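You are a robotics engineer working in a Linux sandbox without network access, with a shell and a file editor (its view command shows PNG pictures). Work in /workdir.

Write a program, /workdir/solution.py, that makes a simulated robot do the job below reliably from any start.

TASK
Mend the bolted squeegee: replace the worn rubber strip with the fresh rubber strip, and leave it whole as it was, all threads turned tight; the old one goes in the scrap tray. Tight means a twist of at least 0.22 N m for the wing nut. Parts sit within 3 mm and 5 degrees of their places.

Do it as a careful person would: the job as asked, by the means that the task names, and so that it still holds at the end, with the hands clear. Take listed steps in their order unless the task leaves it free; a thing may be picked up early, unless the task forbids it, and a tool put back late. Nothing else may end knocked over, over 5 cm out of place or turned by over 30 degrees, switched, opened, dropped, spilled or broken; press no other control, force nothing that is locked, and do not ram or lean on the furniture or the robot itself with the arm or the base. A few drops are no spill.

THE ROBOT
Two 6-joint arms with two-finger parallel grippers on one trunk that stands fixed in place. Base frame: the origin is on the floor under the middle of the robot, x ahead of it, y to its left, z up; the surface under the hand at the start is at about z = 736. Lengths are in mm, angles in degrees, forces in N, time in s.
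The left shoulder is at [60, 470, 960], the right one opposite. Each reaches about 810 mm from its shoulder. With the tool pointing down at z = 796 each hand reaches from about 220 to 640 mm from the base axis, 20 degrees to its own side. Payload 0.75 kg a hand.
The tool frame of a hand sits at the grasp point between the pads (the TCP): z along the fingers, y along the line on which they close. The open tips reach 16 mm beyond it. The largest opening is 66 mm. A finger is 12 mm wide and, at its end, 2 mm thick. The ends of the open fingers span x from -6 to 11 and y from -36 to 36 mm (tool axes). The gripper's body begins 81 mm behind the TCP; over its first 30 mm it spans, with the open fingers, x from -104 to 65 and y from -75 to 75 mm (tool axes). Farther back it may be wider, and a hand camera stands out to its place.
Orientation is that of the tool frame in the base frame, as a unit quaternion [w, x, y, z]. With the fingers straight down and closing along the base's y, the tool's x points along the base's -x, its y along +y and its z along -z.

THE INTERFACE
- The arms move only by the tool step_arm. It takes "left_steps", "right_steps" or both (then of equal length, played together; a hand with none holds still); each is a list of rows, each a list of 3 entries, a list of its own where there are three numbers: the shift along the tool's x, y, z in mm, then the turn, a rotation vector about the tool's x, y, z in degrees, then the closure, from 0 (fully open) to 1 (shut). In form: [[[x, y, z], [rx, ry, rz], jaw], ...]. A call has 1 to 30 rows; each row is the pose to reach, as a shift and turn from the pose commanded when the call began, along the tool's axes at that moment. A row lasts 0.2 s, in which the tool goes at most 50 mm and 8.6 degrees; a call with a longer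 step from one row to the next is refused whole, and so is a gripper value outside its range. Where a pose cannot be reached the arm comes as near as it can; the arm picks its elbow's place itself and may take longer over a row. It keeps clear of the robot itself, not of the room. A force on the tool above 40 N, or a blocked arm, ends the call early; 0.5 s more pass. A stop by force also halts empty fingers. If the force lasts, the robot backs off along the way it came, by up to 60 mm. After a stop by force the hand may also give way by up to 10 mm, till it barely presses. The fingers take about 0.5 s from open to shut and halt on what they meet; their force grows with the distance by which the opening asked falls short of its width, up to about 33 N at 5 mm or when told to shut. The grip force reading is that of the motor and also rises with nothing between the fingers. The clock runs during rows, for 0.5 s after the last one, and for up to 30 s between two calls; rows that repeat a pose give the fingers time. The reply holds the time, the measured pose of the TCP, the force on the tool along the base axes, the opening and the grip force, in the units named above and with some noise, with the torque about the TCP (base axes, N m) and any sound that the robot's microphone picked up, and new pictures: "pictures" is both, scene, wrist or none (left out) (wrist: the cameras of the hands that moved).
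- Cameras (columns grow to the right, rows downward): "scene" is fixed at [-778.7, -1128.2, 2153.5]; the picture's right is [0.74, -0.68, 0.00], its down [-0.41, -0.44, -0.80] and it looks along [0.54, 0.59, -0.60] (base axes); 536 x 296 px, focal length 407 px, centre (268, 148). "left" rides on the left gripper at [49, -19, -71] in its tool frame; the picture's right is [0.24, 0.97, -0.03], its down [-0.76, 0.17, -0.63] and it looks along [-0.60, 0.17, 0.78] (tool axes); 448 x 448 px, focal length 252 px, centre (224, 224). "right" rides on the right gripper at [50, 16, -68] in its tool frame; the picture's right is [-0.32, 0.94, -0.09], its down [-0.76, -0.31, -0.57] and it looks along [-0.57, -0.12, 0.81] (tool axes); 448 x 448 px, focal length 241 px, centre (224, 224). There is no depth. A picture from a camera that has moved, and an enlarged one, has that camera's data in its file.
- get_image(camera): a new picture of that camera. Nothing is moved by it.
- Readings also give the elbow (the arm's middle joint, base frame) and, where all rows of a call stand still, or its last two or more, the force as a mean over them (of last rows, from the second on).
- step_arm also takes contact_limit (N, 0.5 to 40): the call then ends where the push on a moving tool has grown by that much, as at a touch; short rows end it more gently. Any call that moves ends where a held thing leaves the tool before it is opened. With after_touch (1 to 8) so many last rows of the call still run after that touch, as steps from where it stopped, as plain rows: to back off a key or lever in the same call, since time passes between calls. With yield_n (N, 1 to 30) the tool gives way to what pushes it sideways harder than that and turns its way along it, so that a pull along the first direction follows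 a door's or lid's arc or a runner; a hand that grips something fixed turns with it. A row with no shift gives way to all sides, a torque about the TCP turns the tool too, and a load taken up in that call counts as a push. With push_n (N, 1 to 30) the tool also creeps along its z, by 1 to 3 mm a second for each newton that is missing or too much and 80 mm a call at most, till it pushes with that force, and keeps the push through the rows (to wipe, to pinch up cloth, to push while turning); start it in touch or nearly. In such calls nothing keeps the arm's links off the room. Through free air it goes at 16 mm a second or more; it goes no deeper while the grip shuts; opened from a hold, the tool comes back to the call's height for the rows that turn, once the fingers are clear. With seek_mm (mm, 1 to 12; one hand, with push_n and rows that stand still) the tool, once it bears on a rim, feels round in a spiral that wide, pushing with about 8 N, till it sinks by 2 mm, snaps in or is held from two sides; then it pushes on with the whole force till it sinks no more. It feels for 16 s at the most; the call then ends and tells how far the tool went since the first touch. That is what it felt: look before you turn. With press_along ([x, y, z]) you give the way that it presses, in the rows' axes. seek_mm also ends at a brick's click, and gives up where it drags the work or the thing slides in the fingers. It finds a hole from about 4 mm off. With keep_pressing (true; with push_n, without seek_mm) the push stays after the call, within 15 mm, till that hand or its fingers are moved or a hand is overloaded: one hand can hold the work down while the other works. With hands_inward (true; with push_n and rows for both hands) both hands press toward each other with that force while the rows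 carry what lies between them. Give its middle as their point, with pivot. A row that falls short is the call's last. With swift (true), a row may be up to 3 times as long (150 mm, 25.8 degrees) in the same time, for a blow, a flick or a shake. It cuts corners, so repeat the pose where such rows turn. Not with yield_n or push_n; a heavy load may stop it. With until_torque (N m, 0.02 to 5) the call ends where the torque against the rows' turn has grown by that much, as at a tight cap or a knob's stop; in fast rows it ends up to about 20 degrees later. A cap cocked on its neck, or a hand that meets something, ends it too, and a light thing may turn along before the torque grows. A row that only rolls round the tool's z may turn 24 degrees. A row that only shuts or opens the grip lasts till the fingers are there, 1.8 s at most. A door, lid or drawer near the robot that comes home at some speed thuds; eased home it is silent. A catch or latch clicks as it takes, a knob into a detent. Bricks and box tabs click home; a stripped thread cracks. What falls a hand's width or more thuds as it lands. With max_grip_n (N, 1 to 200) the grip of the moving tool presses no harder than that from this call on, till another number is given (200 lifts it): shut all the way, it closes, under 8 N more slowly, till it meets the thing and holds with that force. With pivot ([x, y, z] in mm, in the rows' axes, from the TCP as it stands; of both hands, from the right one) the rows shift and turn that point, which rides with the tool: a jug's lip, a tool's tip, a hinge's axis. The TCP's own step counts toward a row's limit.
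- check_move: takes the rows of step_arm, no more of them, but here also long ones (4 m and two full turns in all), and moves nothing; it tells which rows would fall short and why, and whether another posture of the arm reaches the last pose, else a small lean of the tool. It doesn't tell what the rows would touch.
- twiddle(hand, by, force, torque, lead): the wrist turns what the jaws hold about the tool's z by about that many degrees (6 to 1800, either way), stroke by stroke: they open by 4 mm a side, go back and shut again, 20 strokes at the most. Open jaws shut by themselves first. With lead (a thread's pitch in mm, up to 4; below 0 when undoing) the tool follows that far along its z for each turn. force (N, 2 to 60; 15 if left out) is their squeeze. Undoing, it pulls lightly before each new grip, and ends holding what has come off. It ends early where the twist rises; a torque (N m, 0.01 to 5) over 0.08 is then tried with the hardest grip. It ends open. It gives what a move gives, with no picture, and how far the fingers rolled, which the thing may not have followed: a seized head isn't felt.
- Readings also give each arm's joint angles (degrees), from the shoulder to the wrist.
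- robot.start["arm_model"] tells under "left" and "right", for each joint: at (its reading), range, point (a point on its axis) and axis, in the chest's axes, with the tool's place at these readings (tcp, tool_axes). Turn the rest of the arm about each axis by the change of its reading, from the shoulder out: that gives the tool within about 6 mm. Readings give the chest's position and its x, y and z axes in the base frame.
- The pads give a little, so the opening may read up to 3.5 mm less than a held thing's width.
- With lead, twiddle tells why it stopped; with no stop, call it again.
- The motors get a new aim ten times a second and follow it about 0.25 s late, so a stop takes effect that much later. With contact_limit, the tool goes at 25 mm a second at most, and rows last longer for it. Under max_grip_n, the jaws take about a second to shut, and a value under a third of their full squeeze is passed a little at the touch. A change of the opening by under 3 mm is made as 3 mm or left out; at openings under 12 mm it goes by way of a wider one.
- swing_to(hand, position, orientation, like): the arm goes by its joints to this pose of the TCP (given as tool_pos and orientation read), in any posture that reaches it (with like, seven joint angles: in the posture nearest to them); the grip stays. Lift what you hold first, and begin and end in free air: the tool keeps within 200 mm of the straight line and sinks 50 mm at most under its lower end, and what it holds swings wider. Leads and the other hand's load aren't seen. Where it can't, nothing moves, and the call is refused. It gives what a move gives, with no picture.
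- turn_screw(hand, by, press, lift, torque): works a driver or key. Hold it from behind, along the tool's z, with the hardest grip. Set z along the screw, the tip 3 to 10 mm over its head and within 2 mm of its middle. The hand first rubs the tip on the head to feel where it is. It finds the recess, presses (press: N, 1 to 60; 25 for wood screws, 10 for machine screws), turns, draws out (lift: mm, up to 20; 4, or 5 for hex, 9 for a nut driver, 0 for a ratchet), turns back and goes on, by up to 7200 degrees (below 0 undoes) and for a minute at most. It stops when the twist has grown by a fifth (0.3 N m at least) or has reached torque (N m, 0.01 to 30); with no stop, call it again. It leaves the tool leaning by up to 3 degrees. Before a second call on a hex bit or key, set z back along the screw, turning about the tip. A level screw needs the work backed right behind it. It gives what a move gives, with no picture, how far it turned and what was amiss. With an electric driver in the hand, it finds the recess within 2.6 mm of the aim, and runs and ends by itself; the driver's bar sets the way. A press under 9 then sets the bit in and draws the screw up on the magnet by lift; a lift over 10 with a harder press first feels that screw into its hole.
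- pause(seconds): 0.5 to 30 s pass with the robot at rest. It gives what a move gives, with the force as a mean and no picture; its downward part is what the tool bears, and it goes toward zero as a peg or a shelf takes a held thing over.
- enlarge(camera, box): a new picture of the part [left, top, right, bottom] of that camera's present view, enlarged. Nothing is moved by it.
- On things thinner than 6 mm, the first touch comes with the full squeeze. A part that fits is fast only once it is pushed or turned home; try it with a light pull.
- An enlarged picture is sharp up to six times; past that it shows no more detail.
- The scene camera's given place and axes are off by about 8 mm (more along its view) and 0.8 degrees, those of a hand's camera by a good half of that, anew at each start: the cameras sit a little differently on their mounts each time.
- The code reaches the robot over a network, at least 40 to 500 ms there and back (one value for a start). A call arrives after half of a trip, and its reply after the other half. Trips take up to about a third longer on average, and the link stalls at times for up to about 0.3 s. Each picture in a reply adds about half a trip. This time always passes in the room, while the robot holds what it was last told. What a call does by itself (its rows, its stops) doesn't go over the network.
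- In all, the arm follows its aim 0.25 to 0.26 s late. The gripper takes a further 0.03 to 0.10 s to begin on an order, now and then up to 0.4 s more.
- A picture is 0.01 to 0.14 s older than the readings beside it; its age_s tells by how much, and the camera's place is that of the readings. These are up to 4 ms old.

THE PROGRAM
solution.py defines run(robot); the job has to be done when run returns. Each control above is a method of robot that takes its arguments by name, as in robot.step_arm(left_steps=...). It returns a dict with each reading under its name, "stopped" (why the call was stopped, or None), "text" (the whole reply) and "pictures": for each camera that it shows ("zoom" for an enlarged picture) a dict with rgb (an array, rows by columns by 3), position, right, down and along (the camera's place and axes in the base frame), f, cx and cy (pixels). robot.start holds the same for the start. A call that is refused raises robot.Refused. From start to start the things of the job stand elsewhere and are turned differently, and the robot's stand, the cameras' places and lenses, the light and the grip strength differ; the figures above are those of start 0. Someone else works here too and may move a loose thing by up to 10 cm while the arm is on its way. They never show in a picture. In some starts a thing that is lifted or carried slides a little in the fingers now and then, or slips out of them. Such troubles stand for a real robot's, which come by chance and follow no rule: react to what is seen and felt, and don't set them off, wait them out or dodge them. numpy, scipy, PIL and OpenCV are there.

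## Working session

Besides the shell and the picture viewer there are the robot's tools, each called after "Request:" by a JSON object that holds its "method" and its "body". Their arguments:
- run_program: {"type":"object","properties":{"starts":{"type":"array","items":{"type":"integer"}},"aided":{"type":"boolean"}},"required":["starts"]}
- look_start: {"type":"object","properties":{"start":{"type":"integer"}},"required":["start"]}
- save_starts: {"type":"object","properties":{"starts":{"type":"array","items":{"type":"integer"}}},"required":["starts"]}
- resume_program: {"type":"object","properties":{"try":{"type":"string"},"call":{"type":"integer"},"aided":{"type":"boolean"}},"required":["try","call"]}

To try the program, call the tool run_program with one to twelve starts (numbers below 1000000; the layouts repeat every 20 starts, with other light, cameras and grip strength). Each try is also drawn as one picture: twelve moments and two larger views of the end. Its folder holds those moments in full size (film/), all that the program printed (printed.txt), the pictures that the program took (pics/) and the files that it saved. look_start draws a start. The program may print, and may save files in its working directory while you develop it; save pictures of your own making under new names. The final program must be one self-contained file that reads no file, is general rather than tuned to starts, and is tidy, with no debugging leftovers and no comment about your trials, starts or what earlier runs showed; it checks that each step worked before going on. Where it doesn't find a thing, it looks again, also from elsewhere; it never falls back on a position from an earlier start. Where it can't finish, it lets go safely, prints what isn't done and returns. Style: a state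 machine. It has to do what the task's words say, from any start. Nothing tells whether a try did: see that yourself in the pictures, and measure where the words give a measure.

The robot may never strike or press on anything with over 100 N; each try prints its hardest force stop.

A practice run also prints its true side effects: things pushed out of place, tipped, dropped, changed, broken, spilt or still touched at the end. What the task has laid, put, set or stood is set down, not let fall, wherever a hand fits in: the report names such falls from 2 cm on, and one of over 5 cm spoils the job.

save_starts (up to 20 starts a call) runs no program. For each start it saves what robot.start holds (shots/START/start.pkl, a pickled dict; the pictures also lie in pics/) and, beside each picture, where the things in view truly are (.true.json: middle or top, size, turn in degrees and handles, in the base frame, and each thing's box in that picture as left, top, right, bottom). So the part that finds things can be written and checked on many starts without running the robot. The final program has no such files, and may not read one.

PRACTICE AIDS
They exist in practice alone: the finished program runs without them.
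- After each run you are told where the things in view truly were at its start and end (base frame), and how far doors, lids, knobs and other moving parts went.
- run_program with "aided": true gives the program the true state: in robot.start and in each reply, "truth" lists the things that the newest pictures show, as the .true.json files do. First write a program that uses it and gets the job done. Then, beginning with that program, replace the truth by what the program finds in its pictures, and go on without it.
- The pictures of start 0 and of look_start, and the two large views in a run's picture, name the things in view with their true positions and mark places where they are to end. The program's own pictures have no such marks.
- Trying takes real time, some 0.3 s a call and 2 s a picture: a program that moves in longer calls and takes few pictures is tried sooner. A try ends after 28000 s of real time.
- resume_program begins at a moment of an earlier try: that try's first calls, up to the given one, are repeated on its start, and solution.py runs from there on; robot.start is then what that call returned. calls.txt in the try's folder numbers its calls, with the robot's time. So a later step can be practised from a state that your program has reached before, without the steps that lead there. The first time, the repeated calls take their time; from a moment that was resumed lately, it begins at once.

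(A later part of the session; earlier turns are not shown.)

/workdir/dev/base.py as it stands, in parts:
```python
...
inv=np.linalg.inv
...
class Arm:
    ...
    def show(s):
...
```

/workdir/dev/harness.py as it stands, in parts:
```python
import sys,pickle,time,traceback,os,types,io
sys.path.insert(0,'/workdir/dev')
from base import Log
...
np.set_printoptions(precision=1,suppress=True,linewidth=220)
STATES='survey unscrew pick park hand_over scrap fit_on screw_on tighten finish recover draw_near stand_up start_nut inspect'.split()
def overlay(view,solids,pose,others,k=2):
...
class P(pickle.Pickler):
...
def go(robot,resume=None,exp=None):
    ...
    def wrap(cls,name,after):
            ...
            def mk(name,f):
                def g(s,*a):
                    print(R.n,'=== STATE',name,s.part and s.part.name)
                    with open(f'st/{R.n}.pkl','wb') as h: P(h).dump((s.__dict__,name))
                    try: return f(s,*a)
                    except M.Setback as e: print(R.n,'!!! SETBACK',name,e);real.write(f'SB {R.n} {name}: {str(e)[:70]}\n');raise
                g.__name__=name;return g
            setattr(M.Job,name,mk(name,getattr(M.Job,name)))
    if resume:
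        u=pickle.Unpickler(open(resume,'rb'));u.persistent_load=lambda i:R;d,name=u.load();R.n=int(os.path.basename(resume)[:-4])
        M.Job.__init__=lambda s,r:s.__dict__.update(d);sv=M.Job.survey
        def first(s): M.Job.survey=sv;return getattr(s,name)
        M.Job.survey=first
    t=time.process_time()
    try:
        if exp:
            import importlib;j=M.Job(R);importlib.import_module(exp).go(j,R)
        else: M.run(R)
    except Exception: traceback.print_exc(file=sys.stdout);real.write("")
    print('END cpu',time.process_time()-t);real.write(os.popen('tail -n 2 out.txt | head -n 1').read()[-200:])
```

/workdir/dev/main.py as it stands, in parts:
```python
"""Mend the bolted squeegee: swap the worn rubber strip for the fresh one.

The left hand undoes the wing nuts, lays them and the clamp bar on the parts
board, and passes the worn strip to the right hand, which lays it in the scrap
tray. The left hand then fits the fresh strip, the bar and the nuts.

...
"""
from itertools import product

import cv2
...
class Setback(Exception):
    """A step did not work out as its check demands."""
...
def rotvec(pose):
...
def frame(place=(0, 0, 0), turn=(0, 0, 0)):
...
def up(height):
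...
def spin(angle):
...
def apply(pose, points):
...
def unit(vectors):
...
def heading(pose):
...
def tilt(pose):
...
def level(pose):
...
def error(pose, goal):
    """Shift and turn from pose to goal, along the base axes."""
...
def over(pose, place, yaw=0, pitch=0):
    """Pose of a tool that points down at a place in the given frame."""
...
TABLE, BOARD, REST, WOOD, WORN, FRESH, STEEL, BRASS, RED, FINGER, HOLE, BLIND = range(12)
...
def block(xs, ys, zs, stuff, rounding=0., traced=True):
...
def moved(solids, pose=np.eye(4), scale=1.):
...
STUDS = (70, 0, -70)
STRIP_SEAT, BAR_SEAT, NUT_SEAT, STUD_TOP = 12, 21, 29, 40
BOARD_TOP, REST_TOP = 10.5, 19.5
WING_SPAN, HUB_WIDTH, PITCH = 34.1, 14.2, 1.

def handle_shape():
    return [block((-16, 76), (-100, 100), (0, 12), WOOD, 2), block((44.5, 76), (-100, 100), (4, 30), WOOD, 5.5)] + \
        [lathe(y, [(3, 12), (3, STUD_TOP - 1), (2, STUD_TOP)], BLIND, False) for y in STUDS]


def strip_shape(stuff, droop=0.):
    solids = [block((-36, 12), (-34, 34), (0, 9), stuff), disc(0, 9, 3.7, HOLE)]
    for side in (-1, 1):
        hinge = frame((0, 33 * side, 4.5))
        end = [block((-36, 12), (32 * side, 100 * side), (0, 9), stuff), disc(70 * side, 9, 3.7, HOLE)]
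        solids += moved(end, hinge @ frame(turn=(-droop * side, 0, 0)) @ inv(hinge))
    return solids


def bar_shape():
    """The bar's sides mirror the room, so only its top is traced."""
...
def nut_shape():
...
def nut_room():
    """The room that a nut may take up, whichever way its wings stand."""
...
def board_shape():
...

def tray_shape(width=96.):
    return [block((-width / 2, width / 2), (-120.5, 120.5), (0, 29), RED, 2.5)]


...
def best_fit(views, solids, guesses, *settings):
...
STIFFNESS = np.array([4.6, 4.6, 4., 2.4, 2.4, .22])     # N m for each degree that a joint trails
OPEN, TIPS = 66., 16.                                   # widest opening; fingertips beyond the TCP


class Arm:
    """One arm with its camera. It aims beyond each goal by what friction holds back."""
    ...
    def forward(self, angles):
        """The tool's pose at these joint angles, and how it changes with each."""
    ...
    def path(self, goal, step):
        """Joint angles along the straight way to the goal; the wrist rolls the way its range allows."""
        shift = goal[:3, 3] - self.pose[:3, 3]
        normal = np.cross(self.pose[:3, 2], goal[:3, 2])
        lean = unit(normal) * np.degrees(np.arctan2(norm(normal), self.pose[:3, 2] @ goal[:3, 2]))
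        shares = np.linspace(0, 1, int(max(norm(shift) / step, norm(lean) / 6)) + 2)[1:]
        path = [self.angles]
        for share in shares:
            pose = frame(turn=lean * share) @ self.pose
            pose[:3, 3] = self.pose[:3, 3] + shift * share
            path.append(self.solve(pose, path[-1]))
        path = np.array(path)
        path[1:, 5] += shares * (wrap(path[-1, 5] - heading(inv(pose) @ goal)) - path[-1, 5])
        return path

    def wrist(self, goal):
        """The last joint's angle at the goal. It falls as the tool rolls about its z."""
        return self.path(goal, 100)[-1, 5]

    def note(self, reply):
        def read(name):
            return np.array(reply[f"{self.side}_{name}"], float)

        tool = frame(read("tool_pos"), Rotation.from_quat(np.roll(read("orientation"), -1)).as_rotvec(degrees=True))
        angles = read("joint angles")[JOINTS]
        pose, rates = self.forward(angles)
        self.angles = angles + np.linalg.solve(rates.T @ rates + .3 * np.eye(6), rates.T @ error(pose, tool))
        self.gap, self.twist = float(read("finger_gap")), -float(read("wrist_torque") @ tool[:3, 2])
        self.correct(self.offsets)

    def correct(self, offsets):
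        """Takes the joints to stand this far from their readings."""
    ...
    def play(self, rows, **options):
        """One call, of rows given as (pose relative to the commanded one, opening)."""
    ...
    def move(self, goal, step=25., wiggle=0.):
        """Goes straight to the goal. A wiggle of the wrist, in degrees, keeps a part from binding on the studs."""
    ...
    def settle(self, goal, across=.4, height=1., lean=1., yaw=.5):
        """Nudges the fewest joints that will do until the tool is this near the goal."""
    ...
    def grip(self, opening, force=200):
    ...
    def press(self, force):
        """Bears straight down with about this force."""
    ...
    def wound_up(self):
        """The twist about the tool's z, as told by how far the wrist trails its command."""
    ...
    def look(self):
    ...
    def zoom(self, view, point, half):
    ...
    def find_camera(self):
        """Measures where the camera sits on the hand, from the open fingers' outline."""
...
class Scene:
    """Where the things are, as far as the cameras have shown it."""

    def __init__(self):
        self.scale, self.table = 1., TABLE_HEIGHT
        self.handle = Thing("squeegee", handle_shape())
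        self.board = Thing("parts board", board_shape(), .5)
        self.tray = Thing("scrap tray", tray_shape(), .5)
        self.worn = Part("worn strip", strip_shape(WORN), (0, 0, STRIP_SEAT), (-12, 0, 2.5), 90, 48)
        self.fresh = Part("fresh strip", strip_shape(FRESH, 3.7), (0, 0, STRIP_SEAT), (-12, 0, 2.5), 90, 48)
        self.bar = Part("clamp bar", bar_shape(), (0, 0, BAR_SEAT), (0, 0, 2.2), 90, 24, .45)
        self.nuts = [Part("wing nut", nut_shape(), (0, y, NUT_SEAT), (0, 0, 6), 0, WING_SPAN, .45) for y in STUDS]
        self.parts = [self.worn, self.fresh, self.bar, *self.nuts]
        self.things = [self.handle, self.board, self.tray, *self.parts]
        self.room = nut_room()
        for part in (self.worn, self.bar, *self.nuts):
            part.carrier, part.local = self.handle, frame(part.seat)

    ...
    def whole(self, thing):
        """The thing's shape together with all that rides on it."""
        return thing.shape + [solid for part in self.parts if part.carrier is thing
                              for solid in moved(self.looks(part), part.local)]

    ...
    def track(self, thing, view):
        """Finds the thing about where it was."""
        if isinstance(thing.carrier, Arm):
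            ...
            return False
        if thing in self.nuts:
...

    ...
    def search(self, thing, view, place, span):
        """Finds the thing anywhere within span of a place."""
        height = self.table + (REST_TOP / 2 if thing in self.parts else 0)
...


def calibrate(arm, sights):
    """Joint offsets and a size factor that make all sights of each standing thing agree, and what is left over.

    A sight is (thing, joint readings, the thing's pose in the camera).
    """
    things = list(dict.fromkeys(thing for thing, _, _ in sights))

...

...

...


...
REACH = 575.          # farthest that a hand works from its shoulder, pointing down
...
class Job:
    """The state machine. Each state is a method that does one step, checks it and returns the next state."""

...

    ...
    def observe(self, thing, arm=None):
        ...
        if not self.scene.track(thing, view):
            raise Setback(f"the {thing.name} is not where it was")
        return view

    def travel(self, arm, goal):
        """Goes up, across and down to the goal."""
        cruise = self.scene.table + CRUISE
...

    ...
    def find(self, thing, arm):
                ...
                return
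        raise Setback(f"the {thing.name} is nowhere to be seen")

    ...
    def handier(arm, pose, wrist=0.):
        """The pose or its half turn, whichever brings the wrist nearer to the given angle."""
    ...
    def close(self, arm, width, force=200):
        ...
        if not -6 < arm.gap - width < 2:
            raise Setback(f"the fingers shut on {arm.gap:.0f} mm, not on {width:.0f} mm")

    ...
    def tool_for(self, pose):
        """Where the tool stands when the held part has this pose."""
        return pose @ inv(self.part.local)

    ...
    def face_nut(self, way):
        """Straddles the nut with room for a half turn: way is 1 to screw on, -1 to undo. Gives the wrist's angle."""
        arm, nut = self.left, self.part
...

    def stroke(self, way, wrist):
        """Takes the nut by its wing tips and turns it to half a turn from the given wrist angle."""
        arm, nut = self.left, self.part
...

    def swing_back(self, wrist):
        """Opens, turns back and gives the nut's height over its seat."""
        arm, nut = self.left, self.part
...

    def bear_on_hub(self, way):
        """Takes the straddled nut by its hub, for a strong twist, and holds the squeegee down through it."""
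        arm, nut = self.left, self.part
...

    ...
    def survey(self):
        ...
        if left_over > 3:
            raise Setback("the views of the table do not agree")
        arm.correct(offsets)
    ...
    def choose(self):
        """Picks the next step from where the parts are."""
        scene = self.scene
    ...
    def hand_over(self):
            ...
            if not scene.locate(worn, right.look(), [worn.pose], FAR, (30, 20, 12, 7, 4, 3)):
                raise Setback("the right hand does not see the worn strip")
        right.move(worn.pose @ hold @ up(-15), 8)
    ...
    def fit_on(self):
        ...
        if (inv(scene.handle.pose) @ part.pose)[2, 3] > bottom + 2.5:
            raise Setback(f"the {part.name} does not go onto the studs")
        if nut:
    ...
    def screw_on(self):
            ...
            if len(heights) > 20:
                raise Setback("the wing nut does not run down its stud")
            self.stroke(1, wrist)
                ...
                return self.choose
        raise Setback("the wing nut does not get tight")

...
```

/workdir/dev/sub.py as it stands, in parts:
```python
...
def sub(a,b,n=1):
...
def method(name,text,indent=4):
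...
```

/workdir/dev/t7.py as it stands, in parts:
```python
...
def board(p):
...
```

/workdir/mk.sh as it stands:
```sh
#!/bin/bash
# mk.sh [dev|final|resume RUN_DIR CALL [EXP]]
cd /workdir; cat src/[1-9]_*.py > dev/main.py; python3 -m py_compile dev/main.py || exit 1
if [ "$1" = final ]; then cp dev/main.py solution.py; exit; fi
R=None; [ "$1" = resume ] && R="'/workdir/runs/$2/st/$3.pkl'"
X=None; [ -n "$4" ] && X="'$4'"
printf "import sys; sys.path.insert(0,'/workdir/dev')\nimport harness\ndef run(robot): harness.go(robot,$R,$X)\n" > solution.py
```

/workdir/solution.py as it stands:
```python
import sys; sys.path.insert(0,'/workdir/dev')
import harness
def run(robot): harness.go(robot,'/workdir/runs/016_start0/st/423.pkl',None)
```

View /workdir/pics/m1.png

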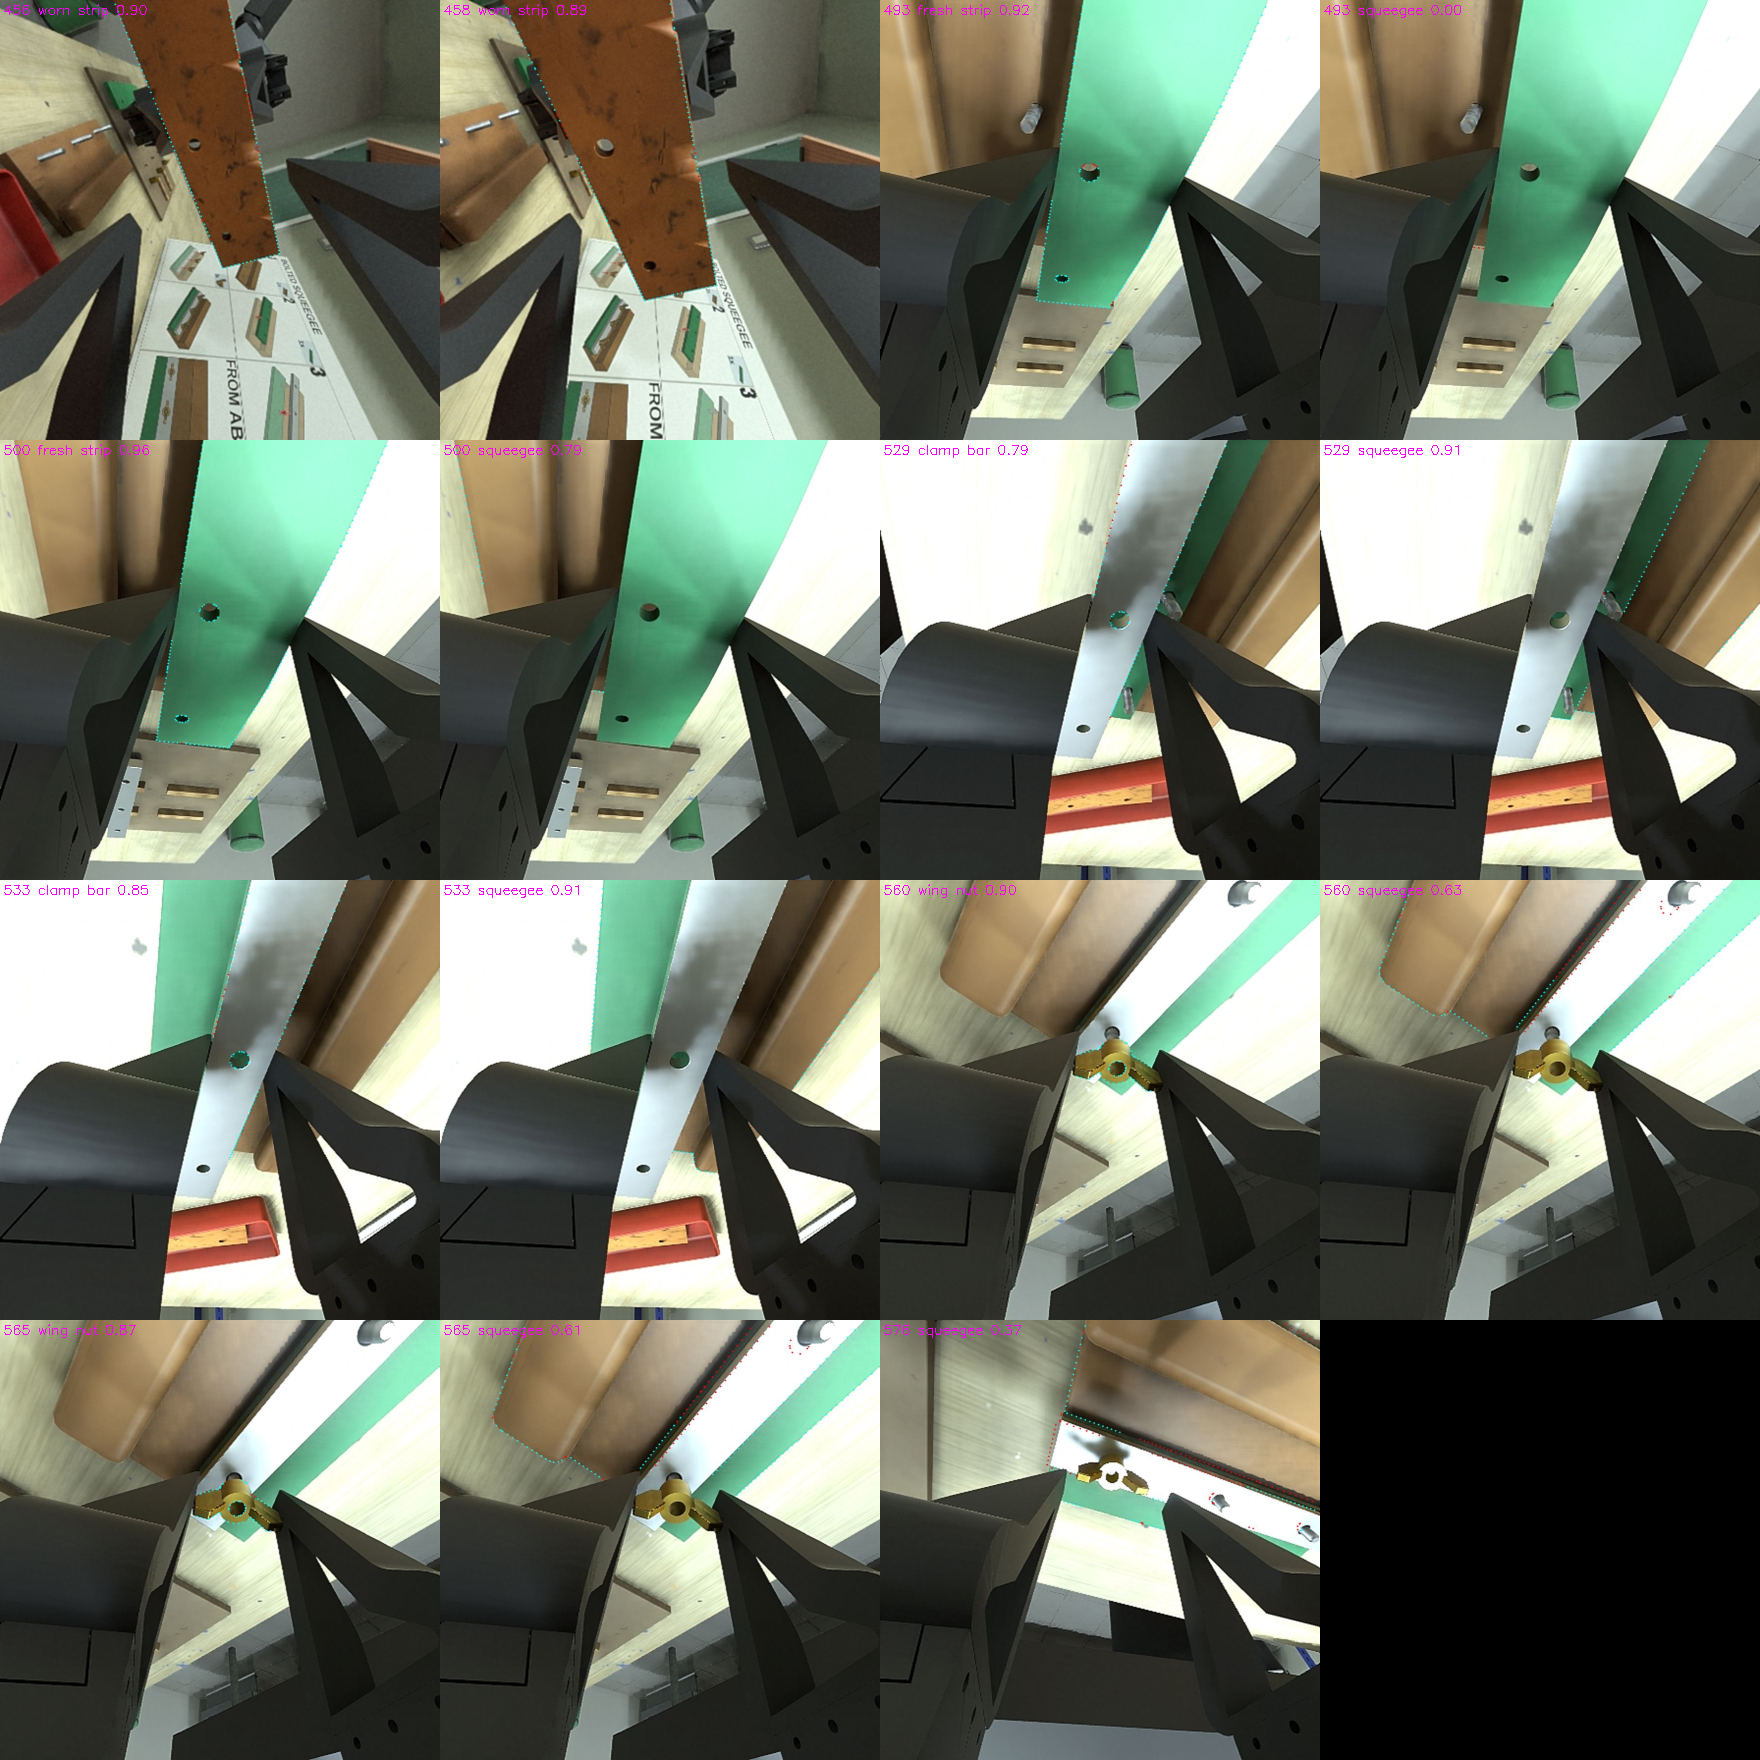

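View /workdir/pics/m.png

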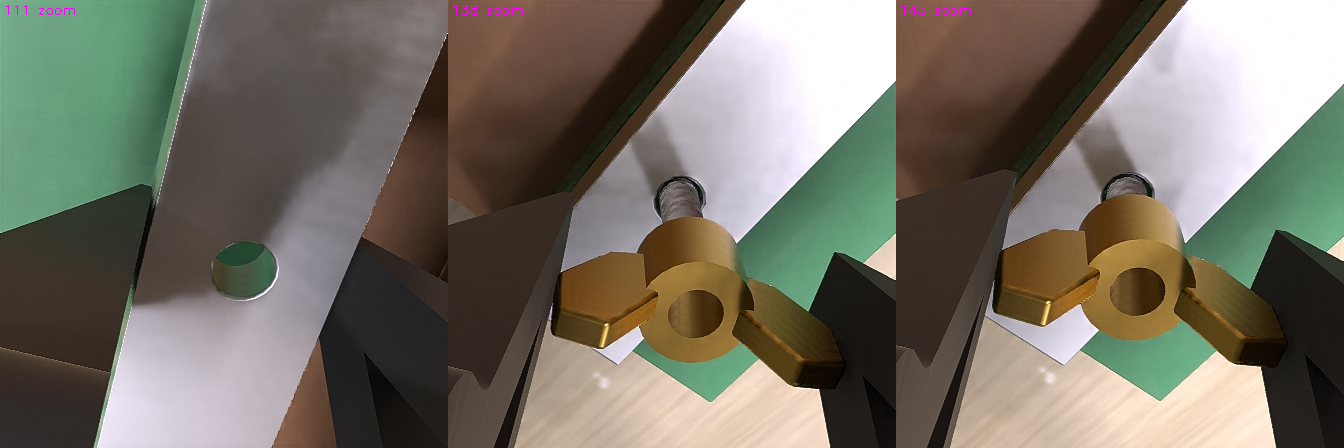

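```bash
cd /workdir && python3 - <<'E'
import sys; sys.path.insert(0,'dev')
from sub import *
# arm
sub("path[1:, 5] += shares * (wrap(path[-1, 5] - heading(inv(pose) @ goal)) - path[-1, 5])",
    "roll = heading(inv(pose) @ goal) * np.sign(self.axes[5] @ self.tool_at_home[:3, 2])\n        path[1:, 5] += shares * (wrap(path[-1, 5] + roll) - path[-1, 5])")
sub('''"""The last joint's angle at the goal. It falls as the tool rolls about its z."""''','''"""The last joint's angle at the goal. That of the left arm falls as the tool rolls about its z."""''')
method('roll','''
    def roll(self, angle, step=23.5, **options):
        parts = int(abs(angle) / 179.99) + 1
        for _ in range(parts):
            angles = np.linspace(0, angle / parts, int(abs(angle) / parts / step) + 2)[1:]
            self.play([(spin(a), self.opening) for a in angles], **options)
''')
sub('''    def note(self, reply):''','''    def handier(self, pose, wrist=0.):
        """The pose or its half turn, whichever brings the last joint nearer to the given angle."""
        return min((pose, pose @ spin(180)), key=lambda goal: abs(self.wrist(goal) - wrist))

    def distance(self, place):
        return norm((place - self.points[0])[:2])

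    def in_reach(self, pose):
        """The pose, shifted level as far as the arm needs to reach it."""
        out = apply(pose, self.wrist_place) - self.points[1]
        distance = np.clip(norm(out[:2]), 230, np.sqrt(REACH ** 2 - out[2] ** 2))
        return frame((*(unit(out[:2]) * distance - out[:2]), 0)) @ pose

    def note(self, reply):''')
sub("OPEN, TIPS = 66., 16.                                   # widest opening; fingertips beyond the TCP\n",
    "OPEN, TIPS = 66., 16.                                   # widest opening; fingertips beyond the TCP\nREACH = 575.                                            # farthest that a wrist works from its shoulder\n")
# shapes
sub("(2, STUD_TOP)], BLIND, False) for y in STUDS]","(2, STUD_TOP)], STEEL) for y in STUDS]")
sub("BOARD_TOP, REST_TOP = 10.5, 19.5\n","BOARD_TOP, REST_TOP, TRAY_FLOOR, TRAY_TOP = 10.5, 19.5, 4, 29\nFLAT, RESTING, HANGING = 0., 3.7, 7.7      # how far a strip's ends droop\n")
sub('''def tray_shape(width=96.):
    return [block((-width / 2, width / 2), (-120.5, 120.5), (0, 29), RED, 2.5)]''','''def tray_shape(height):
    return [block((-48, 48), (-120.5, 120.5), (0, height), RED, 1.9)]''')
sub("def strip_shape(stuff, droop=0.):","def strip_shape(stuff, droop):")
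E
cat > src/4_scene.py <<'E'
# ------------------------------------------------------------------- scene

TABLE_HEIGHT = 736.                      # until it has been measured

# How far a guess may be off (along and about the thing's axes), and how far edges are sought (pixels).
SEARCHED = (15, 15, 12, 2, 2, 6), (14, 9, 6, 4, 3)
FALLEN = (6, 6, 6, 10, 10, 10), (12, 9, 6, 4, 3, 3)
ROUGH = (15, 15, 12, 2, 2, 6), (30, 20, 12, 7, 4, 3)
NEAR = (3, 3, 2, .5, .5, 3), (16, 10, 6, 4, 3)
SPUN = (1.5, 1.5, 1.5, .5, .5, 12), (9, 6, 4, 3)
HELD = (2, 2, 2, 3, 3, 3), (10, 6, 4, 3)


class Thing:
    """Something that lies loose, or rides on a carrier: another thing or a hand.

    sure is the share of its outline that has to show. bulk stands for it while other things are looked at.
    """

    def __init__(self, name, shape, sure, bulk=None):
        self.name, self.shape, self.sure, self.bulk = name, shape, sure, bulk
        self.carrier = self.local = None
        self.lost = False

    @property
    def pose(self):
        return self.local if self.carrier is None else self.carrier.pose @ self.local

    @property
    def known(self):
        return self.local is not None and getattr(self.carrier, "known", True)

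    def put(self, pose):
        self.local = pose if self.carrier is None else inv(self.carrier.pose) @ pose

    def attach(self, carrier):
        pose = self.pose
        self.carrier = carrier
        self.put(pose)


class Part(Thing):
    """A part of the squeegee: its seat there, its spot on the board, and where the fingertips take it."""

    def __init__(self, name, shape, sure, seat, spot, hold, yaw, width, bulk=None):
        super().__init__(name, shape, sure, bulk)
        self.seat, self.spot, self.hold = np.array([seat, spot, hold], float)
        self.yaw, self.width = yaw, width
        self.thread = 0.
        self.tight = self.astray = False


class Scene:
    """Where the things are, as far as the cameras have shown it."""

    def __init__(self):
        def strip(name, stuff, droop, x):
            return Part(name, strip_shape(stuff, droop), .55, (0, 0, STRIP_SEAT), (x, 0, REST_TOP), (-12, 0, 2.5), 90, 48)

        self.scale, self.table = 1., TABLE_HEIGHT
        self.handle = Thing("squeegee", handle_shape(), .55)
        self.board = Thing("parts board", board_shape(), .55)
        self.tray = Thing("scrap tray", tray_shape(TRAY_TOP), .45, tray_shape(TRAY_FLOOR))
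        self.worn, self.fresh = strip("worn strip", WORN, FLAT, 127), strip("fresh strip", FRESH, RESTING, -93)
        self.bar = Part("clamp bar", bar_shape(), .45, (0, 0, BAR_SEAT), (-30, 0, REST_TOP), (0, 0, 2.2), 90, 24)
        self.nuts = [Part("wing nut", nut_shape(), .45, (0, y, NUT_SEAT), (70, 1.15 * y, BOARD_TOP), (0, 0, 6), 0,
                          WING_SPAN, nut_room()) for y in STUDS]
        self.parts = [self.worn, self.fresh, self.bar, *self.nuts]
        self.things = [self.handle, self.board, self.tray, *self.parts]
        for part in (self.worn, self.bar, *self.nuts):
            self.seat(part)

    def resize(self, factor):
        self.scale *= factor
        for thing in (self.handle, self.board, *self.parts):
            thing.shape = moved(thing.shape, scale=factor)
            thing.bulk = thing.bulk and moved(thing.bulk, scale=factor)
        for part in self.parts:
            part.seat, part.spot, part.hold, part.width = (size * factor for size in (part.seat, part.spot, part.hold, part.width))
            if part.carrier is self.handle:
                self.seat(part)

    def bend(self, part, droop):
        if part in (self.worn, self.fresh):
            part.shape = moved(strip_shape(part.shape[0].stuff, droop), scale=self.scale)

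    def seat(self, part):
        part.carrier, part.local = self.handle, frame(part.seat + (0, 0, part.thread))
        self.bend(part, FLAT)

    def whole(self, thing):
        """The thing's shape together with all that rides on it."""
        return thing.shape + [solid for part in self.parts if part.carrier is thing
                              for solid in moved(part.bulk or part.shape, part.local)]

    def others(self, thing):
        return [(other.bulk or other.shape, other.pose) for other in self.things
                if other.known and not other.lost and thing not in (other, other.carrier)]

    def locate(self, thing, view, guesses, doubt, margin=0.):
        """Updates the thing's pose if the view shows it near one of the guesses; gives how well it does, or 0."""
        pose, share = best_fit([view], self.whole(thing), guesses, doubt[0], self.others(thing), doubt[1])
        if share < thing.sure + margin:
            return 0.
        thing.put(pose)
        return share

    def track(self, thing, view):
        """Finds the thing about where it was."""
        if isinstance(thing.carrier, Arm):
            return self.track_held(thing, view)
        if thing.carrier is self.handle:
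            return self.track(self.handle, view) and (thing not in self.nuts or self.track_nut(thing, view))
        if thing in self.parts and thing.astray:
            return self.locate(thing, view, [thing.pose], FALLEN)
        if thing in self.nuts:
            return self.track_nut(thing, view)
        return self.locate(thing, view, [level(thing.pose)], ROUGH if thing is self.tray else NEAR)

    def track_held(self, part, view):
        """A part can slide along the pads and turn between them."""
        arm = part.carrier
        slides = [arm.pose @ frame((x, 0, TIPS), (0, turn, 0)) @ up(-TIPS) @ part.local
                  for x, turn in product((0, -6, 6), (0, -15, 15))]
        return self.locate(part, view, slides[:1], HELD, .8 - part.sure) or self.locate(part, view, slides, FALLEN)

    def track_nut(self, nut, view):
        share = self.locate(nut, view, [level(nut.pose) @ spin(angle) for angle in range(0, 180, 20)], SPUN)
        if share and nut.carrier is self.handle:
            aside = frame((*(nut.local[:2, 3] - nut.seat[:2]), 0))
            self.handle.local, nut.local = self.handle.local @ aside, inv(aside) @ nut.local
        return share

    def search(self, thing, view, place, span):
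        """Finds the thing anywhere within span of a place."""
        ground = frame((*place, self.table + (BOARD_TOP if thing in self.parts else 0)))
        postures = [ground]
        if thing in self.nuts:
            postures += [ground @ frame((0, 0, HUB_WIDTH / 2), (0, 90, 0)) @ spin(roll) for roll in (-18, 18)]
        guesses = [guess for pose in postures for guess in view.search(self.whole(thing), pose, self.others(thing), span, span / 70)]
        if thing is self.board:
            guesses.append(level(self.fresh.pose) @ frame(-self.fresh.spot))
        fallen = thing in self.parts and thing.astray
        if not self.locate(thing, view, guesses, FALLEN if fallen else SEARCHED, .15):
            return 0.
        middle = frame(thing.shape[0].middle)
        return self.locate(thing, view, [thing.pose, thing.pose @ middle @ spin(180) @ inv(middle)], HELD)


def calibrate(arm, sights):
    """Joint offsets and a size factor that make all sights of each standing thing agree, and what is left over.

    A sight is (thing, joint readings, the thing's pose in the camera).
    """
    things = list(dict.fromkeys(thing for thing, _, _ in sights))

    def pose_of(thing, unknowns):
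        x, y, z, yaw = unknowns[7:].reshape(-1, 4)[things.index(thing)]
        return level(thing.pose) @ frame((x, y, z), (0, 0, yaw))

    def misses(unknowns):
        found = []
        for thing, angles, seen in sights:
            seen = frame(seen[:3, 3] * (1 + unknowns[6] / 100), rotvec(seen))
            miss = error(arm.forward(angles + unknowns[:6])[0] @ arm.camera @ seen, pose_of(thing, unknowns))
            found.append(miss / (.5, .5, .5, .3, .3, .25))
        return np.r_[unknowns[:7] / (.3, .5, .7, 1, 1.2, 3, 8), np.ravel(found)]

    result = least_squares(misses, np.zeros(7 + 4 * len(things)), loss="soft_l1")
    return result.x[:6], 1 + result.x[6] / 100, {thing: pose_of(thing, result.x) for thing in things}, result.fun[7:].std()


E
cat > src/5_job.py <<'E'
# --------------------------------------------------------------------- job

CRUISE = 100.         # height of a travelling TCP over the table
HOLD_DOWN = 14.       # N that keep the squeegee from turning with a tight nut
TIGHT = .5            # N m as read; the wrist's friction is part of that
SETBACKS = 30


class Job:
    """The state machine. Each state is a method that does one step, checks it and returns the next state."""

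    def __init__(self, robot):
        self.left, self.right = Arm(robot, "left"), Arm(robot, "right")
        self.scene = Scene()
        self.part = None
        self.surveyed = False
        self.setbacks = 0

    # ---- looking

    def observe(self, thing, arm):
        """Looks at a thing, and once more, closer, if it doesn't show."""
        view = arm.look()
        if not self.scene.track(thing, view) and not self.scene.track(thing, arm.zoom(view, thing.pose[:3, 3], 160)):
            thing.lost = True
            raise Setback(f"the {thing.name} is not where it was")
        return view

    def sight(self, thing):
        view = self.left.look()
        if not self.scene.locate(thing, view, [thing.pose], ROUGH):
            raise Setback(f"the {thing.name} is not where it was")
        return thing, self.left.angles, inv(view.eye) @ thing.pose

    def find(self, thing, arm, near=None):
        """Looks for a thing from one place after another, beginning near a given thing or where it was last."""
        scene, side = self.scene, np.sign(arm.points[0, 1])
        height = 120 if thing in scene.nuts else 240
        first = thing.pose[:2, 3] if thing.known else near.pose[:2, 3] if near else np.array([400, 180 * side])
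        shifts = sorted(product(np.arange(-240, 241, height), repeat=2), key=norm)
        for (x, y), yaw in product(shifts, (0, 60 * side)):
            place = first + (.7 * x, y)
            if 150 < place[0] < 620 and -150 < side * place[1] < 720:
                self.travel(arm, arm.in_reach(over(up(scene.table), (np.clip(place[0], 270, 480), place[1], height), yaw, 20)))
                if scene.search(thing, arm.look(), place, 1.15 * height):
                    thing.lost = False
                    return
        raise Setback(f"the {thing.name} is nowhere to be seen")

    def find_again(self, thing):
        """Finds a lost thing: on the studs if it was there, or else wherever it has got to."""
        scene, arm = self.scene, self.arm_for(thing)
        if thing.carrier is scene.handle:
            self.find(scene.handle, arm)
            for yaw in (0, -60, 60):
                self.travel(arm, arm.in_reach(over(np.eye(4), thing.pose[:3, 3] + (0, 0, 60), yaw)))
                if scene.track(thing, arm.look()):
                    thing.lost = False
                    return
        if thing in scene.parts:
            thing.attach(None)
            thing.astray = True
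            scene.bend(thing, RESTING / 2)
        self.find(thing, arm, scene.fresh if thing is scene.board else None)
        if thing in scene.parts and self.on_studs(thing):
            thing.attach(scene.handle)
            thing.astray = False

    def on_studs(self, part):
        local = inv(self.scene.handle.pose) @ part.pose
        square = part in self.scene.nuts or abs(wrap(heading(local), 180)) < 3
        return square and tilt(local) < 12 and norm(local[:2, 3] - part.seat[:2]) < 3 and local[2, 3] < part.seat[2] + 9

    # ---- moving and holding

    def arm_for(self, thing):
        scene = self.scene
        far = thing is scene.worn and thing.carrier is not scene.handle and thing.pose[1, 3] < 0
        return self.right if far or thing is scene.tray else self.left

    def held(self, arm):
        return next((part for part in self.scene.parts if part.carrier is arm), None)

    def travel(self, arm, goal):
        """Goes up, across and down to the goal."""
        cruise = self.scene.table + CRUISE
        if norm(error(arm.pose, goal)[:2]) > 12:
            if arm.pose[2, 3] < cruise - 10:
                arm.rise(cruise - arm.pose[2, 3], 15)
            if goal[2, 3] < cruise - 10:
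                arm.move(up(cruise - goal[2, 3]) @ goal)
        arm.move(goal, 25 if goal[2, 3] > cruise - 10 else 12)

    def withdraw(self, arm):
        self.travel(arm, over(up(self.scene.table), (300, .9 * arm.points[0, 1], 250)))

    def grasp(self, part):
        """The tool's pose for taking a part."""
        return over(part.pose if part.astray else level(part.pose), part.hold + (0, 0, TIPS), part.yaw)

    def straddle(self, arm, thing, goal, opening):
        """Brings the open fingers round a thing, looking on the way. goal() is the tool's pose by the latest look."""
        arm.opening = min(opening, OPEN)
        self.travel(arm, up(30) @ goal())
        self.observe(thing, arm)
        arm.move(up(20) @ goal(), 8)
        arm.move(goal(), 6)
        self.observe(thing, arm)
        arm.settle(goal(), across=.7, yaw=1.)

    @staticmethod
    def close(arm, width):
        arm.grip(0)
        if not -6 < arm.gap - width < 2.5:
            raise Setback(f"the fingers shut on {arm.gap:.0f} mm, not on {width:.0f} mm")

    def tool_for(self, pose):
        """Where the tool stands when the held part has this pose."""
        return pose @ inv(self.part.local)

    def lift_off(self, height, step, wiggle):
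        """Lifts the gripped part off the studs, and puts it back if the squeegee does not stay behind."""
        scene, arm, part, handle = self.scene, self.left, self.part, self.scene.handle
        start, seat, before = arm.pose, part.local, level(handle.pose)
        part.attach(arm)
        scene.bend(part, HANGING)
        arm.move(up(height) @ start, step, wiggle)
        arm.move(frame(-.8 * part.width * before[:3, 0]) @ up(height) @ start, 8)
        if not scene.track(handle, arm.look()) or tilt(handle.pose) > 3 or norm(error(before, handle.pose)[:3]) > 8:
            arm.move(up(height) @ start, 8)
            arm.move(start, 1, wiggle / 2)
            handle.put(before)
            scene.seat(part)
            part.local, part.lost = seat, True
            raise Setback(f"the squeegee came along with the {part.name}")

    # ---- turning nuts

    def face_nut(self, way):
        """Straddles the nut with room for a half turn: way is 1 to screw on, -1 to undo. Gives the wrist's angle."""
        arm, nut = self.left, self.part
        square = arm.handier(self.grasp(nut) @ spin(heading(nut.local)), 90 * way)
        wrist = way * np.clip(way * arm.wrist(square) + (0, 35, -35)[self.setbacks % 3], 25, 150)
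        facing = square @ spin(arm.wrist(square) - wrist)
        self.straddle(arm, nut, lambda: frame(self.grasp(nut)[:3, 3], rotvec(facing)), nut.width + 12)
        return wrist

    def stroke(self, way, wrist, **options):
        """Takes the nut by its wing tips and turns it to half a turn from the given wrist angle."""
        arm, nut = self.left, self.part
        grasp = self.grasp(nut)
        phase = heading(inv(arm.pose) @ grasp)
        arm.settle(grasp @ spin(-phase), across=1., height=1.8, lean=1.5, yaw=5.)
        lead_in = way * ((way * phase + 15) % 180 - 15)
        if abs(lead_in) > 3:
            arm.roll(lead_in)
        self.close(arm, nut.width)
        arm.roll(arm.angles[5] - wrist + 180 * way, **options)

    def swing_back(self, wrist):
        """Opens, turns back and gives the nut's height over its seat."""
        arm, nut = self.left, self.part
        arm.grip(nut.width + 12)
        arm.roll(arm.angles[5] - wrist)
        self.observe(nut, arm)
        return nut.local[2, 3] - nut.seat[2]

    def bear_on_hub(self, way):
        """Takes the straddled nut by its hub, for a strong twist, and holds the squeegee down through it."""
        arm, nut = self.left, self.part
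        grasp = arm.handier(self.grasp(nut) @ spin(90), 75 * way)
        arm.roll(arm.angles[5] - arm.wrist(grasp))
        arm.settle(grasp @ frame((-2, 0, -.5)), across=.8, lean=1.5, yaw=5.)
        self.close(arm, HUB_WIDTH * self.scene.scale)
        arm.press(HOLD_DOWN)

    # ---- states

    def survey(self):
        """Finds the things, and from several views of them their size and the left arm's true posture."""
        scene, arm = self.scene, self.left
        self.right.rise(max(0., scene.table + 240 - self.right.pose[2, 3]), 25)
        self.withdraw(self.right)
        self.find(scene.handle, arm)
        sights, measured = [], False
        for place, yaw in (((10, 0, 150), 0), ((0, -60, 100), 0), ((0, -30, 100), -70), ((0, 60, 100), -70), ((0, 60, 100), 20)):
            arm.move(arm.in_reach(over(level(scene.handle.pose), place, yaw)))
            measured = measured or arm.find_camera()
            sights.append(self.sight(scene.handle))
        self.find(scene.fresh, arm)
        for place, yaw in (((0, 0, 110), 0), ((-12, 40, 70), -80)):
            arm.move(arm.handier(arm.in_reach(over(level(scene.fresh.pose), place, yaw))))
            sights.append(self.sight(scene.fresh))
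        offsets, factor, poses, left_over = calibrate(arm, sights)
        if not measured or left_over > 2 + self.setbacks / 3:
            raise Setback("the views of the table do not agree")
        arm.correct(offsets)
        scene.resize(factor)
        for thing, pose in poses.items():
            thing.put(pose)
        scene.table = scene.handle.pose[2, 3]
        self.surveyed = scene.board.lost = scene.tray.lost = True
        return self.choose

    def choose(self):
        """Picks the next step from where the parts are."""
        scene, handle = self.scene, self.scene.handle
        for thing in scene.things:
            if thing.lost and not isinstance(thing.carrier, Arm):
                self.find_again(thing)
                if not self.held(self.right) and self.arm_for(thing) is self.right:
                    self.withdraw(self.right)
        dismantling = scene.worn.carrier is handle
        if dismantling:
            due = next(part for part in (*scene.nuts, scene.bar, scene.worn) if part.carrier is handle)
        else:
            due = next((part for part in scene.parts if not self.done(part)), None)
        self.part = self.held(self.right) or self.held(self.left) or next((part for part in scene.parts if part.astray), due)

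        if self.part is None:
            return self.inspect
        if self.part.carrier is self.right:
            return self.scrap
        out_of_reach = max(self.left.distance(apply(handle.pose, nut.seat)) for nut in scene.nuts) - REACH
        if self.part.carrier is self.left:
            if self.part is not due or self.part.lost or self.part.astray or out_of_reach > 20:
                return self.park
            return self.hand_over if due is scene.worn else self.fit_on
        if out_of_reach > 0:
            return self.draw_near
        if self.part.carrier is handle and self.part in scene.nuts:
            return self.unscrew if dismantling or self.part.astray else self.screw_on
        return self.pick

    def done(self, part):
        if part is self.scene.worn:
            return part.carrier is self.scene.tray
        return part.carrier is self.scene.handle and (part.tight or part not in self.scene.nuts)

    def draw_near(self):
        """Slides the squeegee by its grip till the left hand reaches all the studs."""
        scene, arm, handle = self.scene, self.left, self.scene.handle
        end = min((-1, 1), key=lambda side: arm.distance(apply(handle.pose, (0, side, 0))))
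        farthest = max((apply(handle.pose, nut.seat) for nut in scene.nuts), key=arm.distance)
        width, place = 31.5 * scene.scale, np.multiply((60.2, 55 * end, 32), scene.scale)
        self.straddle(arm, handle, lambda: over(level(handle.pose), place, -90 * end, -15), width + 16)
        self.close(arm, width)
        handle.lost = True
        shift = frame((*unit((arm.points[0] - farthest)[:2]) * min(arm.distance(farthest) - REACH + 20, 45), 0))
        arm.move(shift @ arm.pose, 5)
        handle.put(shift @ handle.pose)
        arm.grip(width + 16)
        return self.choose

    def unscrew(self):
        """Turns a nut up till it rises no more, and lifts it off."""
        scene, arm, nut = self.scene, self.left, self.part
        nut.astray = nut.tight = False
        rise = PITCH * scene.scale / 2
        wrist = self.face_nut(-1)
        heights = [nut.local[2, 3] - nut.seat[2]]
        if heights[0] < 2:
            self.bear_on_hub(-1)
            arm.roll(-100, 12)
            arm.press(0)
            heights = [self.swing_back(wrist)]
        while True:
            self.stroke(-1, wrist)
            lags = rise * np.arange(len(heights)) - heights
            if len(heights) > 2 and heights[-1] > 4 and lags[-2:].mean() - np.median(lags[-8:-2]) > rise:
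                break
            if len(heights) > 24:
                raise Setback("the wing nut does not come up its stud")
            heights.append(self.swing_back(wrist))
        nut.thread = np.mean(heights[-2:])
        nut.put(frame(nut.pose[:3, 3] * (0, 0, 1) + arm.pose[:3, 3] * (1, 1, 0), (0, 0, heading(arm.pose))))
        self.lift_off(12, 2, 0)
        return self.choose

    def pick(self):
        """Takes up a part, with the wrist turned so that it can also set it on the studs."""
        scene, part = self.scene, self.part
        arm = self.arm_for(part)

        def strain(turn):
            grasp = self.grasp(part) @ spin(turn)
            seated = self.left.in_reach(level(scene.handle.pose) @ frame(part.seat) @ inv(part.pose) @ grasp)
            return max(abs(arm.wrist(grasp)), abs(arm.wrist(seated)) if part in (scene.fresh, scene.bar) else 0)

        along = 0 if part in scene.nuts else 8 if part is scene.worn else -4.5
        offset = spin(min((0, 180), key=strain)) @ frame((along, 0, 0))
        self.straddle(arm, part, lambda: self.grasp(part) @ offset, part.width + 14)
        self.close(arm, part.width)
        if part.carrier is scene.handle:
            self.lift_off(*((26, 1, 1.5) if part is scene.bar else (40, .3, 4)))
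        else:
            part.attach(arm)
            scene.bend(part, HANGING)
            arm.rise(25, 4)
        part.astray = False
        self.observe(part, arm)
        return self.choose

    def park(self):
        """Sets the held part down on its spot on the parts board."""
        scene, arm, part = self.scene, self.left, self.part

        def goal(turn):
            return self.tool_for(level(scene.board.pose) @ frame(part.spot, (0, 0, turn)))

        turn = min((0, 180), key=lambda turn: abs(arm.wrist(goal(turn))))
        self.travel(arm, up(60) @ goal(turn))
        scene.track(part, self.observe(scene.board, arm))
        arm.move(up(10) @ goal(turn), 12)
        arm.move(up(-.5) @ goal(turn), 2)
        part.attach(None)
        part.lost = part.astray = False
        scene.bend(part, RESTING)
        arm.grip(part.width + 10)
        arm.rise(30)
        self.observe(part, arm)
        return self.choose

    def hand_over(self):
        """Holds the worn strip on edge between the arms, where the right hand takes it beside the left."""
        scene, left, right, worn = self.scene, self.left, self.right, self.part
        right.grip(OPEN)
        right.move(over(up(scene.table), (300, -330, 250)))
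        right.find_camera()
        place = (350, 0, scene.table + 180)
        offer = left.handier(frame(place, (90, 0, 0)))
        self.travel(left, frame((0, 120, 0)) @ over(np.eye(4), place, heading(left.pose) + 180))
        left.move(frame((0, 120, 0)) @ offer)
        left.move(offer)
        scene.bend(worn, FLAT)
        self.observe(worn, left)
        taken_at = apply(inv(worn.local), (4.5, 0, TIPS))[1]
        hold = frame((worn.hold[0], taken_at - 27 * np.sign(taken_at), 10 * scene.scale - TIPS), (0, 0, 90))
        hold = inv(worn.pose) @ right.handier(worn.pose @ hold) @ frame((-4.5, 0, 0))
        right.move(worn.pose @ hold @ up(-120))
        for distance in (70, 25):
            right.move(worn.pose @ hold @ up(-distance))
            if not scene.locate(worn, right.look(), [worn.pose], ROUGH):
                raise Setback("the right hand does not see the worn strip")
        right.move(worn.pose @ hold @ up(-15), 8)
        right.move(worn.pose @ hold, 5)
        right.settle(worn.pose @ hold, 1.2, 1.2, 1.5, 1.5)
        self.close(right, worn.width)
        worn.attach(right)
        left.grip(OPEN)
        left.move(left.pose @ up(-120))
        self.withdraw(left)
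        return self.scrap

    def scrap(self):
        """Lays the worn strip in the tray."""
        scene, arm, worn = self.scene, self.right, self.part
        middle = frame(worn.shape[0].middle)
        upside_down = worn.local[2, 2] > 0

        def goal(turn):
            lying = frame((0, 0, TRAY_FLOOR + 7), (0, 0, turn)) @ frame(turn=(0, 180 * upside_down, 0))
            return self.tool_for(level(scene.tray.pose) @ lying @ inv(middle))

        turn = min((0, 180), key=lambda turn: abs(arm.wrist(arm.in_reach(goal(turn)))))
        arm.move(arm.in_reach(up(160) @ goal(turn)))
        scene.bend(worn, -HANGING if upside_down else HANGING)
        for height in (100, 50):
            arm.move(arm.in_reach(up(height) @ goal(turn)))
            scene.track(worn, self.observe(scene.tray, arm))
        arm.move(up(38) @ goal(turn), 8)
        arm.move(goal(turn), 5)
        worn.attach(None)
        worn.put(worn.pose @ middle @ frame(turn=(180 * upside_down, 0, 0)) @ inv(middle))
        worn.lost, worn.astray = False, True
        scene.bend(worn, FLAT)
        arm.grip(worn.width + 7)
        arm.rise(90)
        self.observe(worn, arm)
        if norm(apply(inv(scene.tray.pose) @ worn.pose, middle[:3, 3]) - (0, 0, TRAY_FLOOR)) > 22:
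            raise Setback("the worn strip does not lie in the tray")
        worn.attach(scene.tray)
        worn.astray = False
        self.withdraw(arm)
        return self.choose

    def fit_on(self):
        """Lowers the held part over the studs. A nut is also given its first turn."""
        scene, arm, part = self.scene, self.left, self.part
        nut, turn = part in scene.nuts, 0.
        top = (STUD_TOP + 6 * (part is scene.fresh)) * scene.scale
        bottom = part.seat[2] + part.thread

        def goal(height, aside=0.):
            return self.tool_for(level(scene.handle.pose) @ frame((aside, part.seat[1], height), (0, 0, turn)))

        if nut:
            turn = wrap(150 - 25 * (self.setbacks % 3) - arm.wrist(goal(top)))
        self.travel(arm, goal(top + 14, 0 if nut else -36))
        self.observe(part, arm)
        self.observe(scene.handle, arm)
        arm.move(goal(top + 5), 8)
        for _ in range(2):
            arm.settle(goal(top + 5), yaw=.3)
            scene.track(scene.handle, self.observe(part, arm))
        arm.settle(goal(top + 5), yaw=.3)
        arm.move(goal(bottom - .5), .8, 1.5)
        if (inv(scene.handle.pose) @ part.pose)[2, 3] > bottom + 2.5:
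            arm.move(goal(top + 10), .5, 3)
            raise Setback(f"the {part.name} does not go onto the studs")
        scene.seat(part)
        if nut:
            arm.press(5)
            arm.roll(arm.angles[5] + 140)
            arm.press(0)
        arm.grip(part.width + 12)
        arm.rise(30)
        self.observe(part, arm)
        return self.choose

    def screw_on(self):
        """Runs a nut down by its wings, and tightens it by its hub."""
        scene, arm, nut = self.scene, self.left, self.part
        fall = PITCH * scene.scale / 2
        wrist = self.face_nut(1)
        heights = [nut.local[2, 3] - nut.seat[2]]
        while np.median((heights - fall * np.arange(len(heights))[::-1])[-5:]) > 1.4:
            if len(heights) > 6 and np.mean(heights[-7:-5]) - np.mean(heights[-2:]) < 2 * fall:
                nut.astray = True
                raise Setback("the wing nut does not run down its stud")
            self.stroke(1, wrist)
            heights.append(self.swing_back(wrist))
        for _ in range(8):
            self.bear_on_hub(1)
            end, twist = max(arm.angles[5] - 160, -150), 0
            while arm.angles[5] > end and twist < TIGHT:
                arm.roll(18 if twist < .25 else 8)
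                twist = (arm.twist + arm.wound_up()) / 2
            arm.press(0)
            if self.swing_back(wrist) < 1.5 and twist >= TIGHT:
                nut.tight = True
                return self.choose
        raise Setback("the wing nut does not get tight")

    def inspect(self):
        """Looks the mended squeegee over, and takes the hand away."""
        scene, arm = self.scene, self.left
        self.travel(arm, arm.in_reach(over(level(scene.handle.pose), (0, 0, 130))))
        self.observe(scene.handle, arm)
        self.withdraw(arm)
        print("Done: the fresh strip is clamped, the wing nuts are tight and the worn strip is in the scrap tray.")

    def recover(self):
        """Notes what the hands still hold, and gets them clear of the work and of each other."""
        for arm in (self.right, self.left):
            part = self.held(arm)
            if part and abs(arm.gap - part.width) > 6:
                part.lost = True
                if arm.gap < 2.5:
                    part.attach(None)
            if not self.held(arm):
                arm.grip(max(arm.opening, arm.gap + 12 * (arm.opening == 0), 46))
            if arm.pose[2, 2] > -.5:
                arm.move(arm.pose @ up(-60))
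                self.withdraw(arm)
            elif arm is self.right and not self.held(arm):
                self.withdraw(arm)
            else:
                arm.rise(max(0., self.scene.table + CRUISE - arm.pose[2, 3]))
        return self.choose if self.surveyed else self.survey

    def give_up(self):
        """Sets down what is held, takes the hands away and tells what is not done."""
        for arm, set_down in ((self.right, self.scrap), (self.left, self.park)):
            self.part = self.held(arm)
            with suppress(Setback, arm.robot.Refused):
                if self.part:
                    set_down()
            with suppress(Setback, arm.robot.Refused):
                if self.held(arm):
                    arm.rise(self.scene.table + 65 - arm.pose[2, 3], 5)
            with suppress(Setback, arm.robot.Refused):
                arm.grip(OPEN)
                self.withdraw(arm)
        for part in self.scene.parts:
            if not self.done(part):
                print(f"Not done: the {part.name} is not", "in the scrap tray." if part is self.scene.worn else "fast in its place.")


def run(robot):
    job = Job(robot)
    state = job.survey
    while state:
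        try:
            state = state()
        except (Setback, robot.Refused) as trouble:
            print(f"Setback in {state.__name__}: {trouble}")
            job.setbacks += 1
            state = job.recover if job.setbacks < SETBACKS else job.give_up
E
python3 - <<'E'
import sys; sys.path.insert(0,'/workdir/dev')
from sub import *
sub("from itertools import product\n","from contextlib import suppress\nfrom itertools import product\n")
s=open('/workdir/dev/harness.py').read()
s=s.replace("stand_up start_nut inspect'","stand_up start_nut inspect give_up'")
s=s.replace("    t=time.process_time()\n","    t=time.process_time();M.SETBACKS=int(open('/workdir/dev/limit').read())\n")
s=s.replace("real.write(f'SB {R.n} {name}: {str(e)[:70]}\\n')","real.write(f'{R.n} {name}: {str(e)[:45]}; ')")
s=s.replace("read()[-200:])","read()[:60])")
open('/workdir/dev/harness.py','w').write(s)
E
echo 8 > dev/limit; ./mk.sh dev
```

```text
(no output)
```

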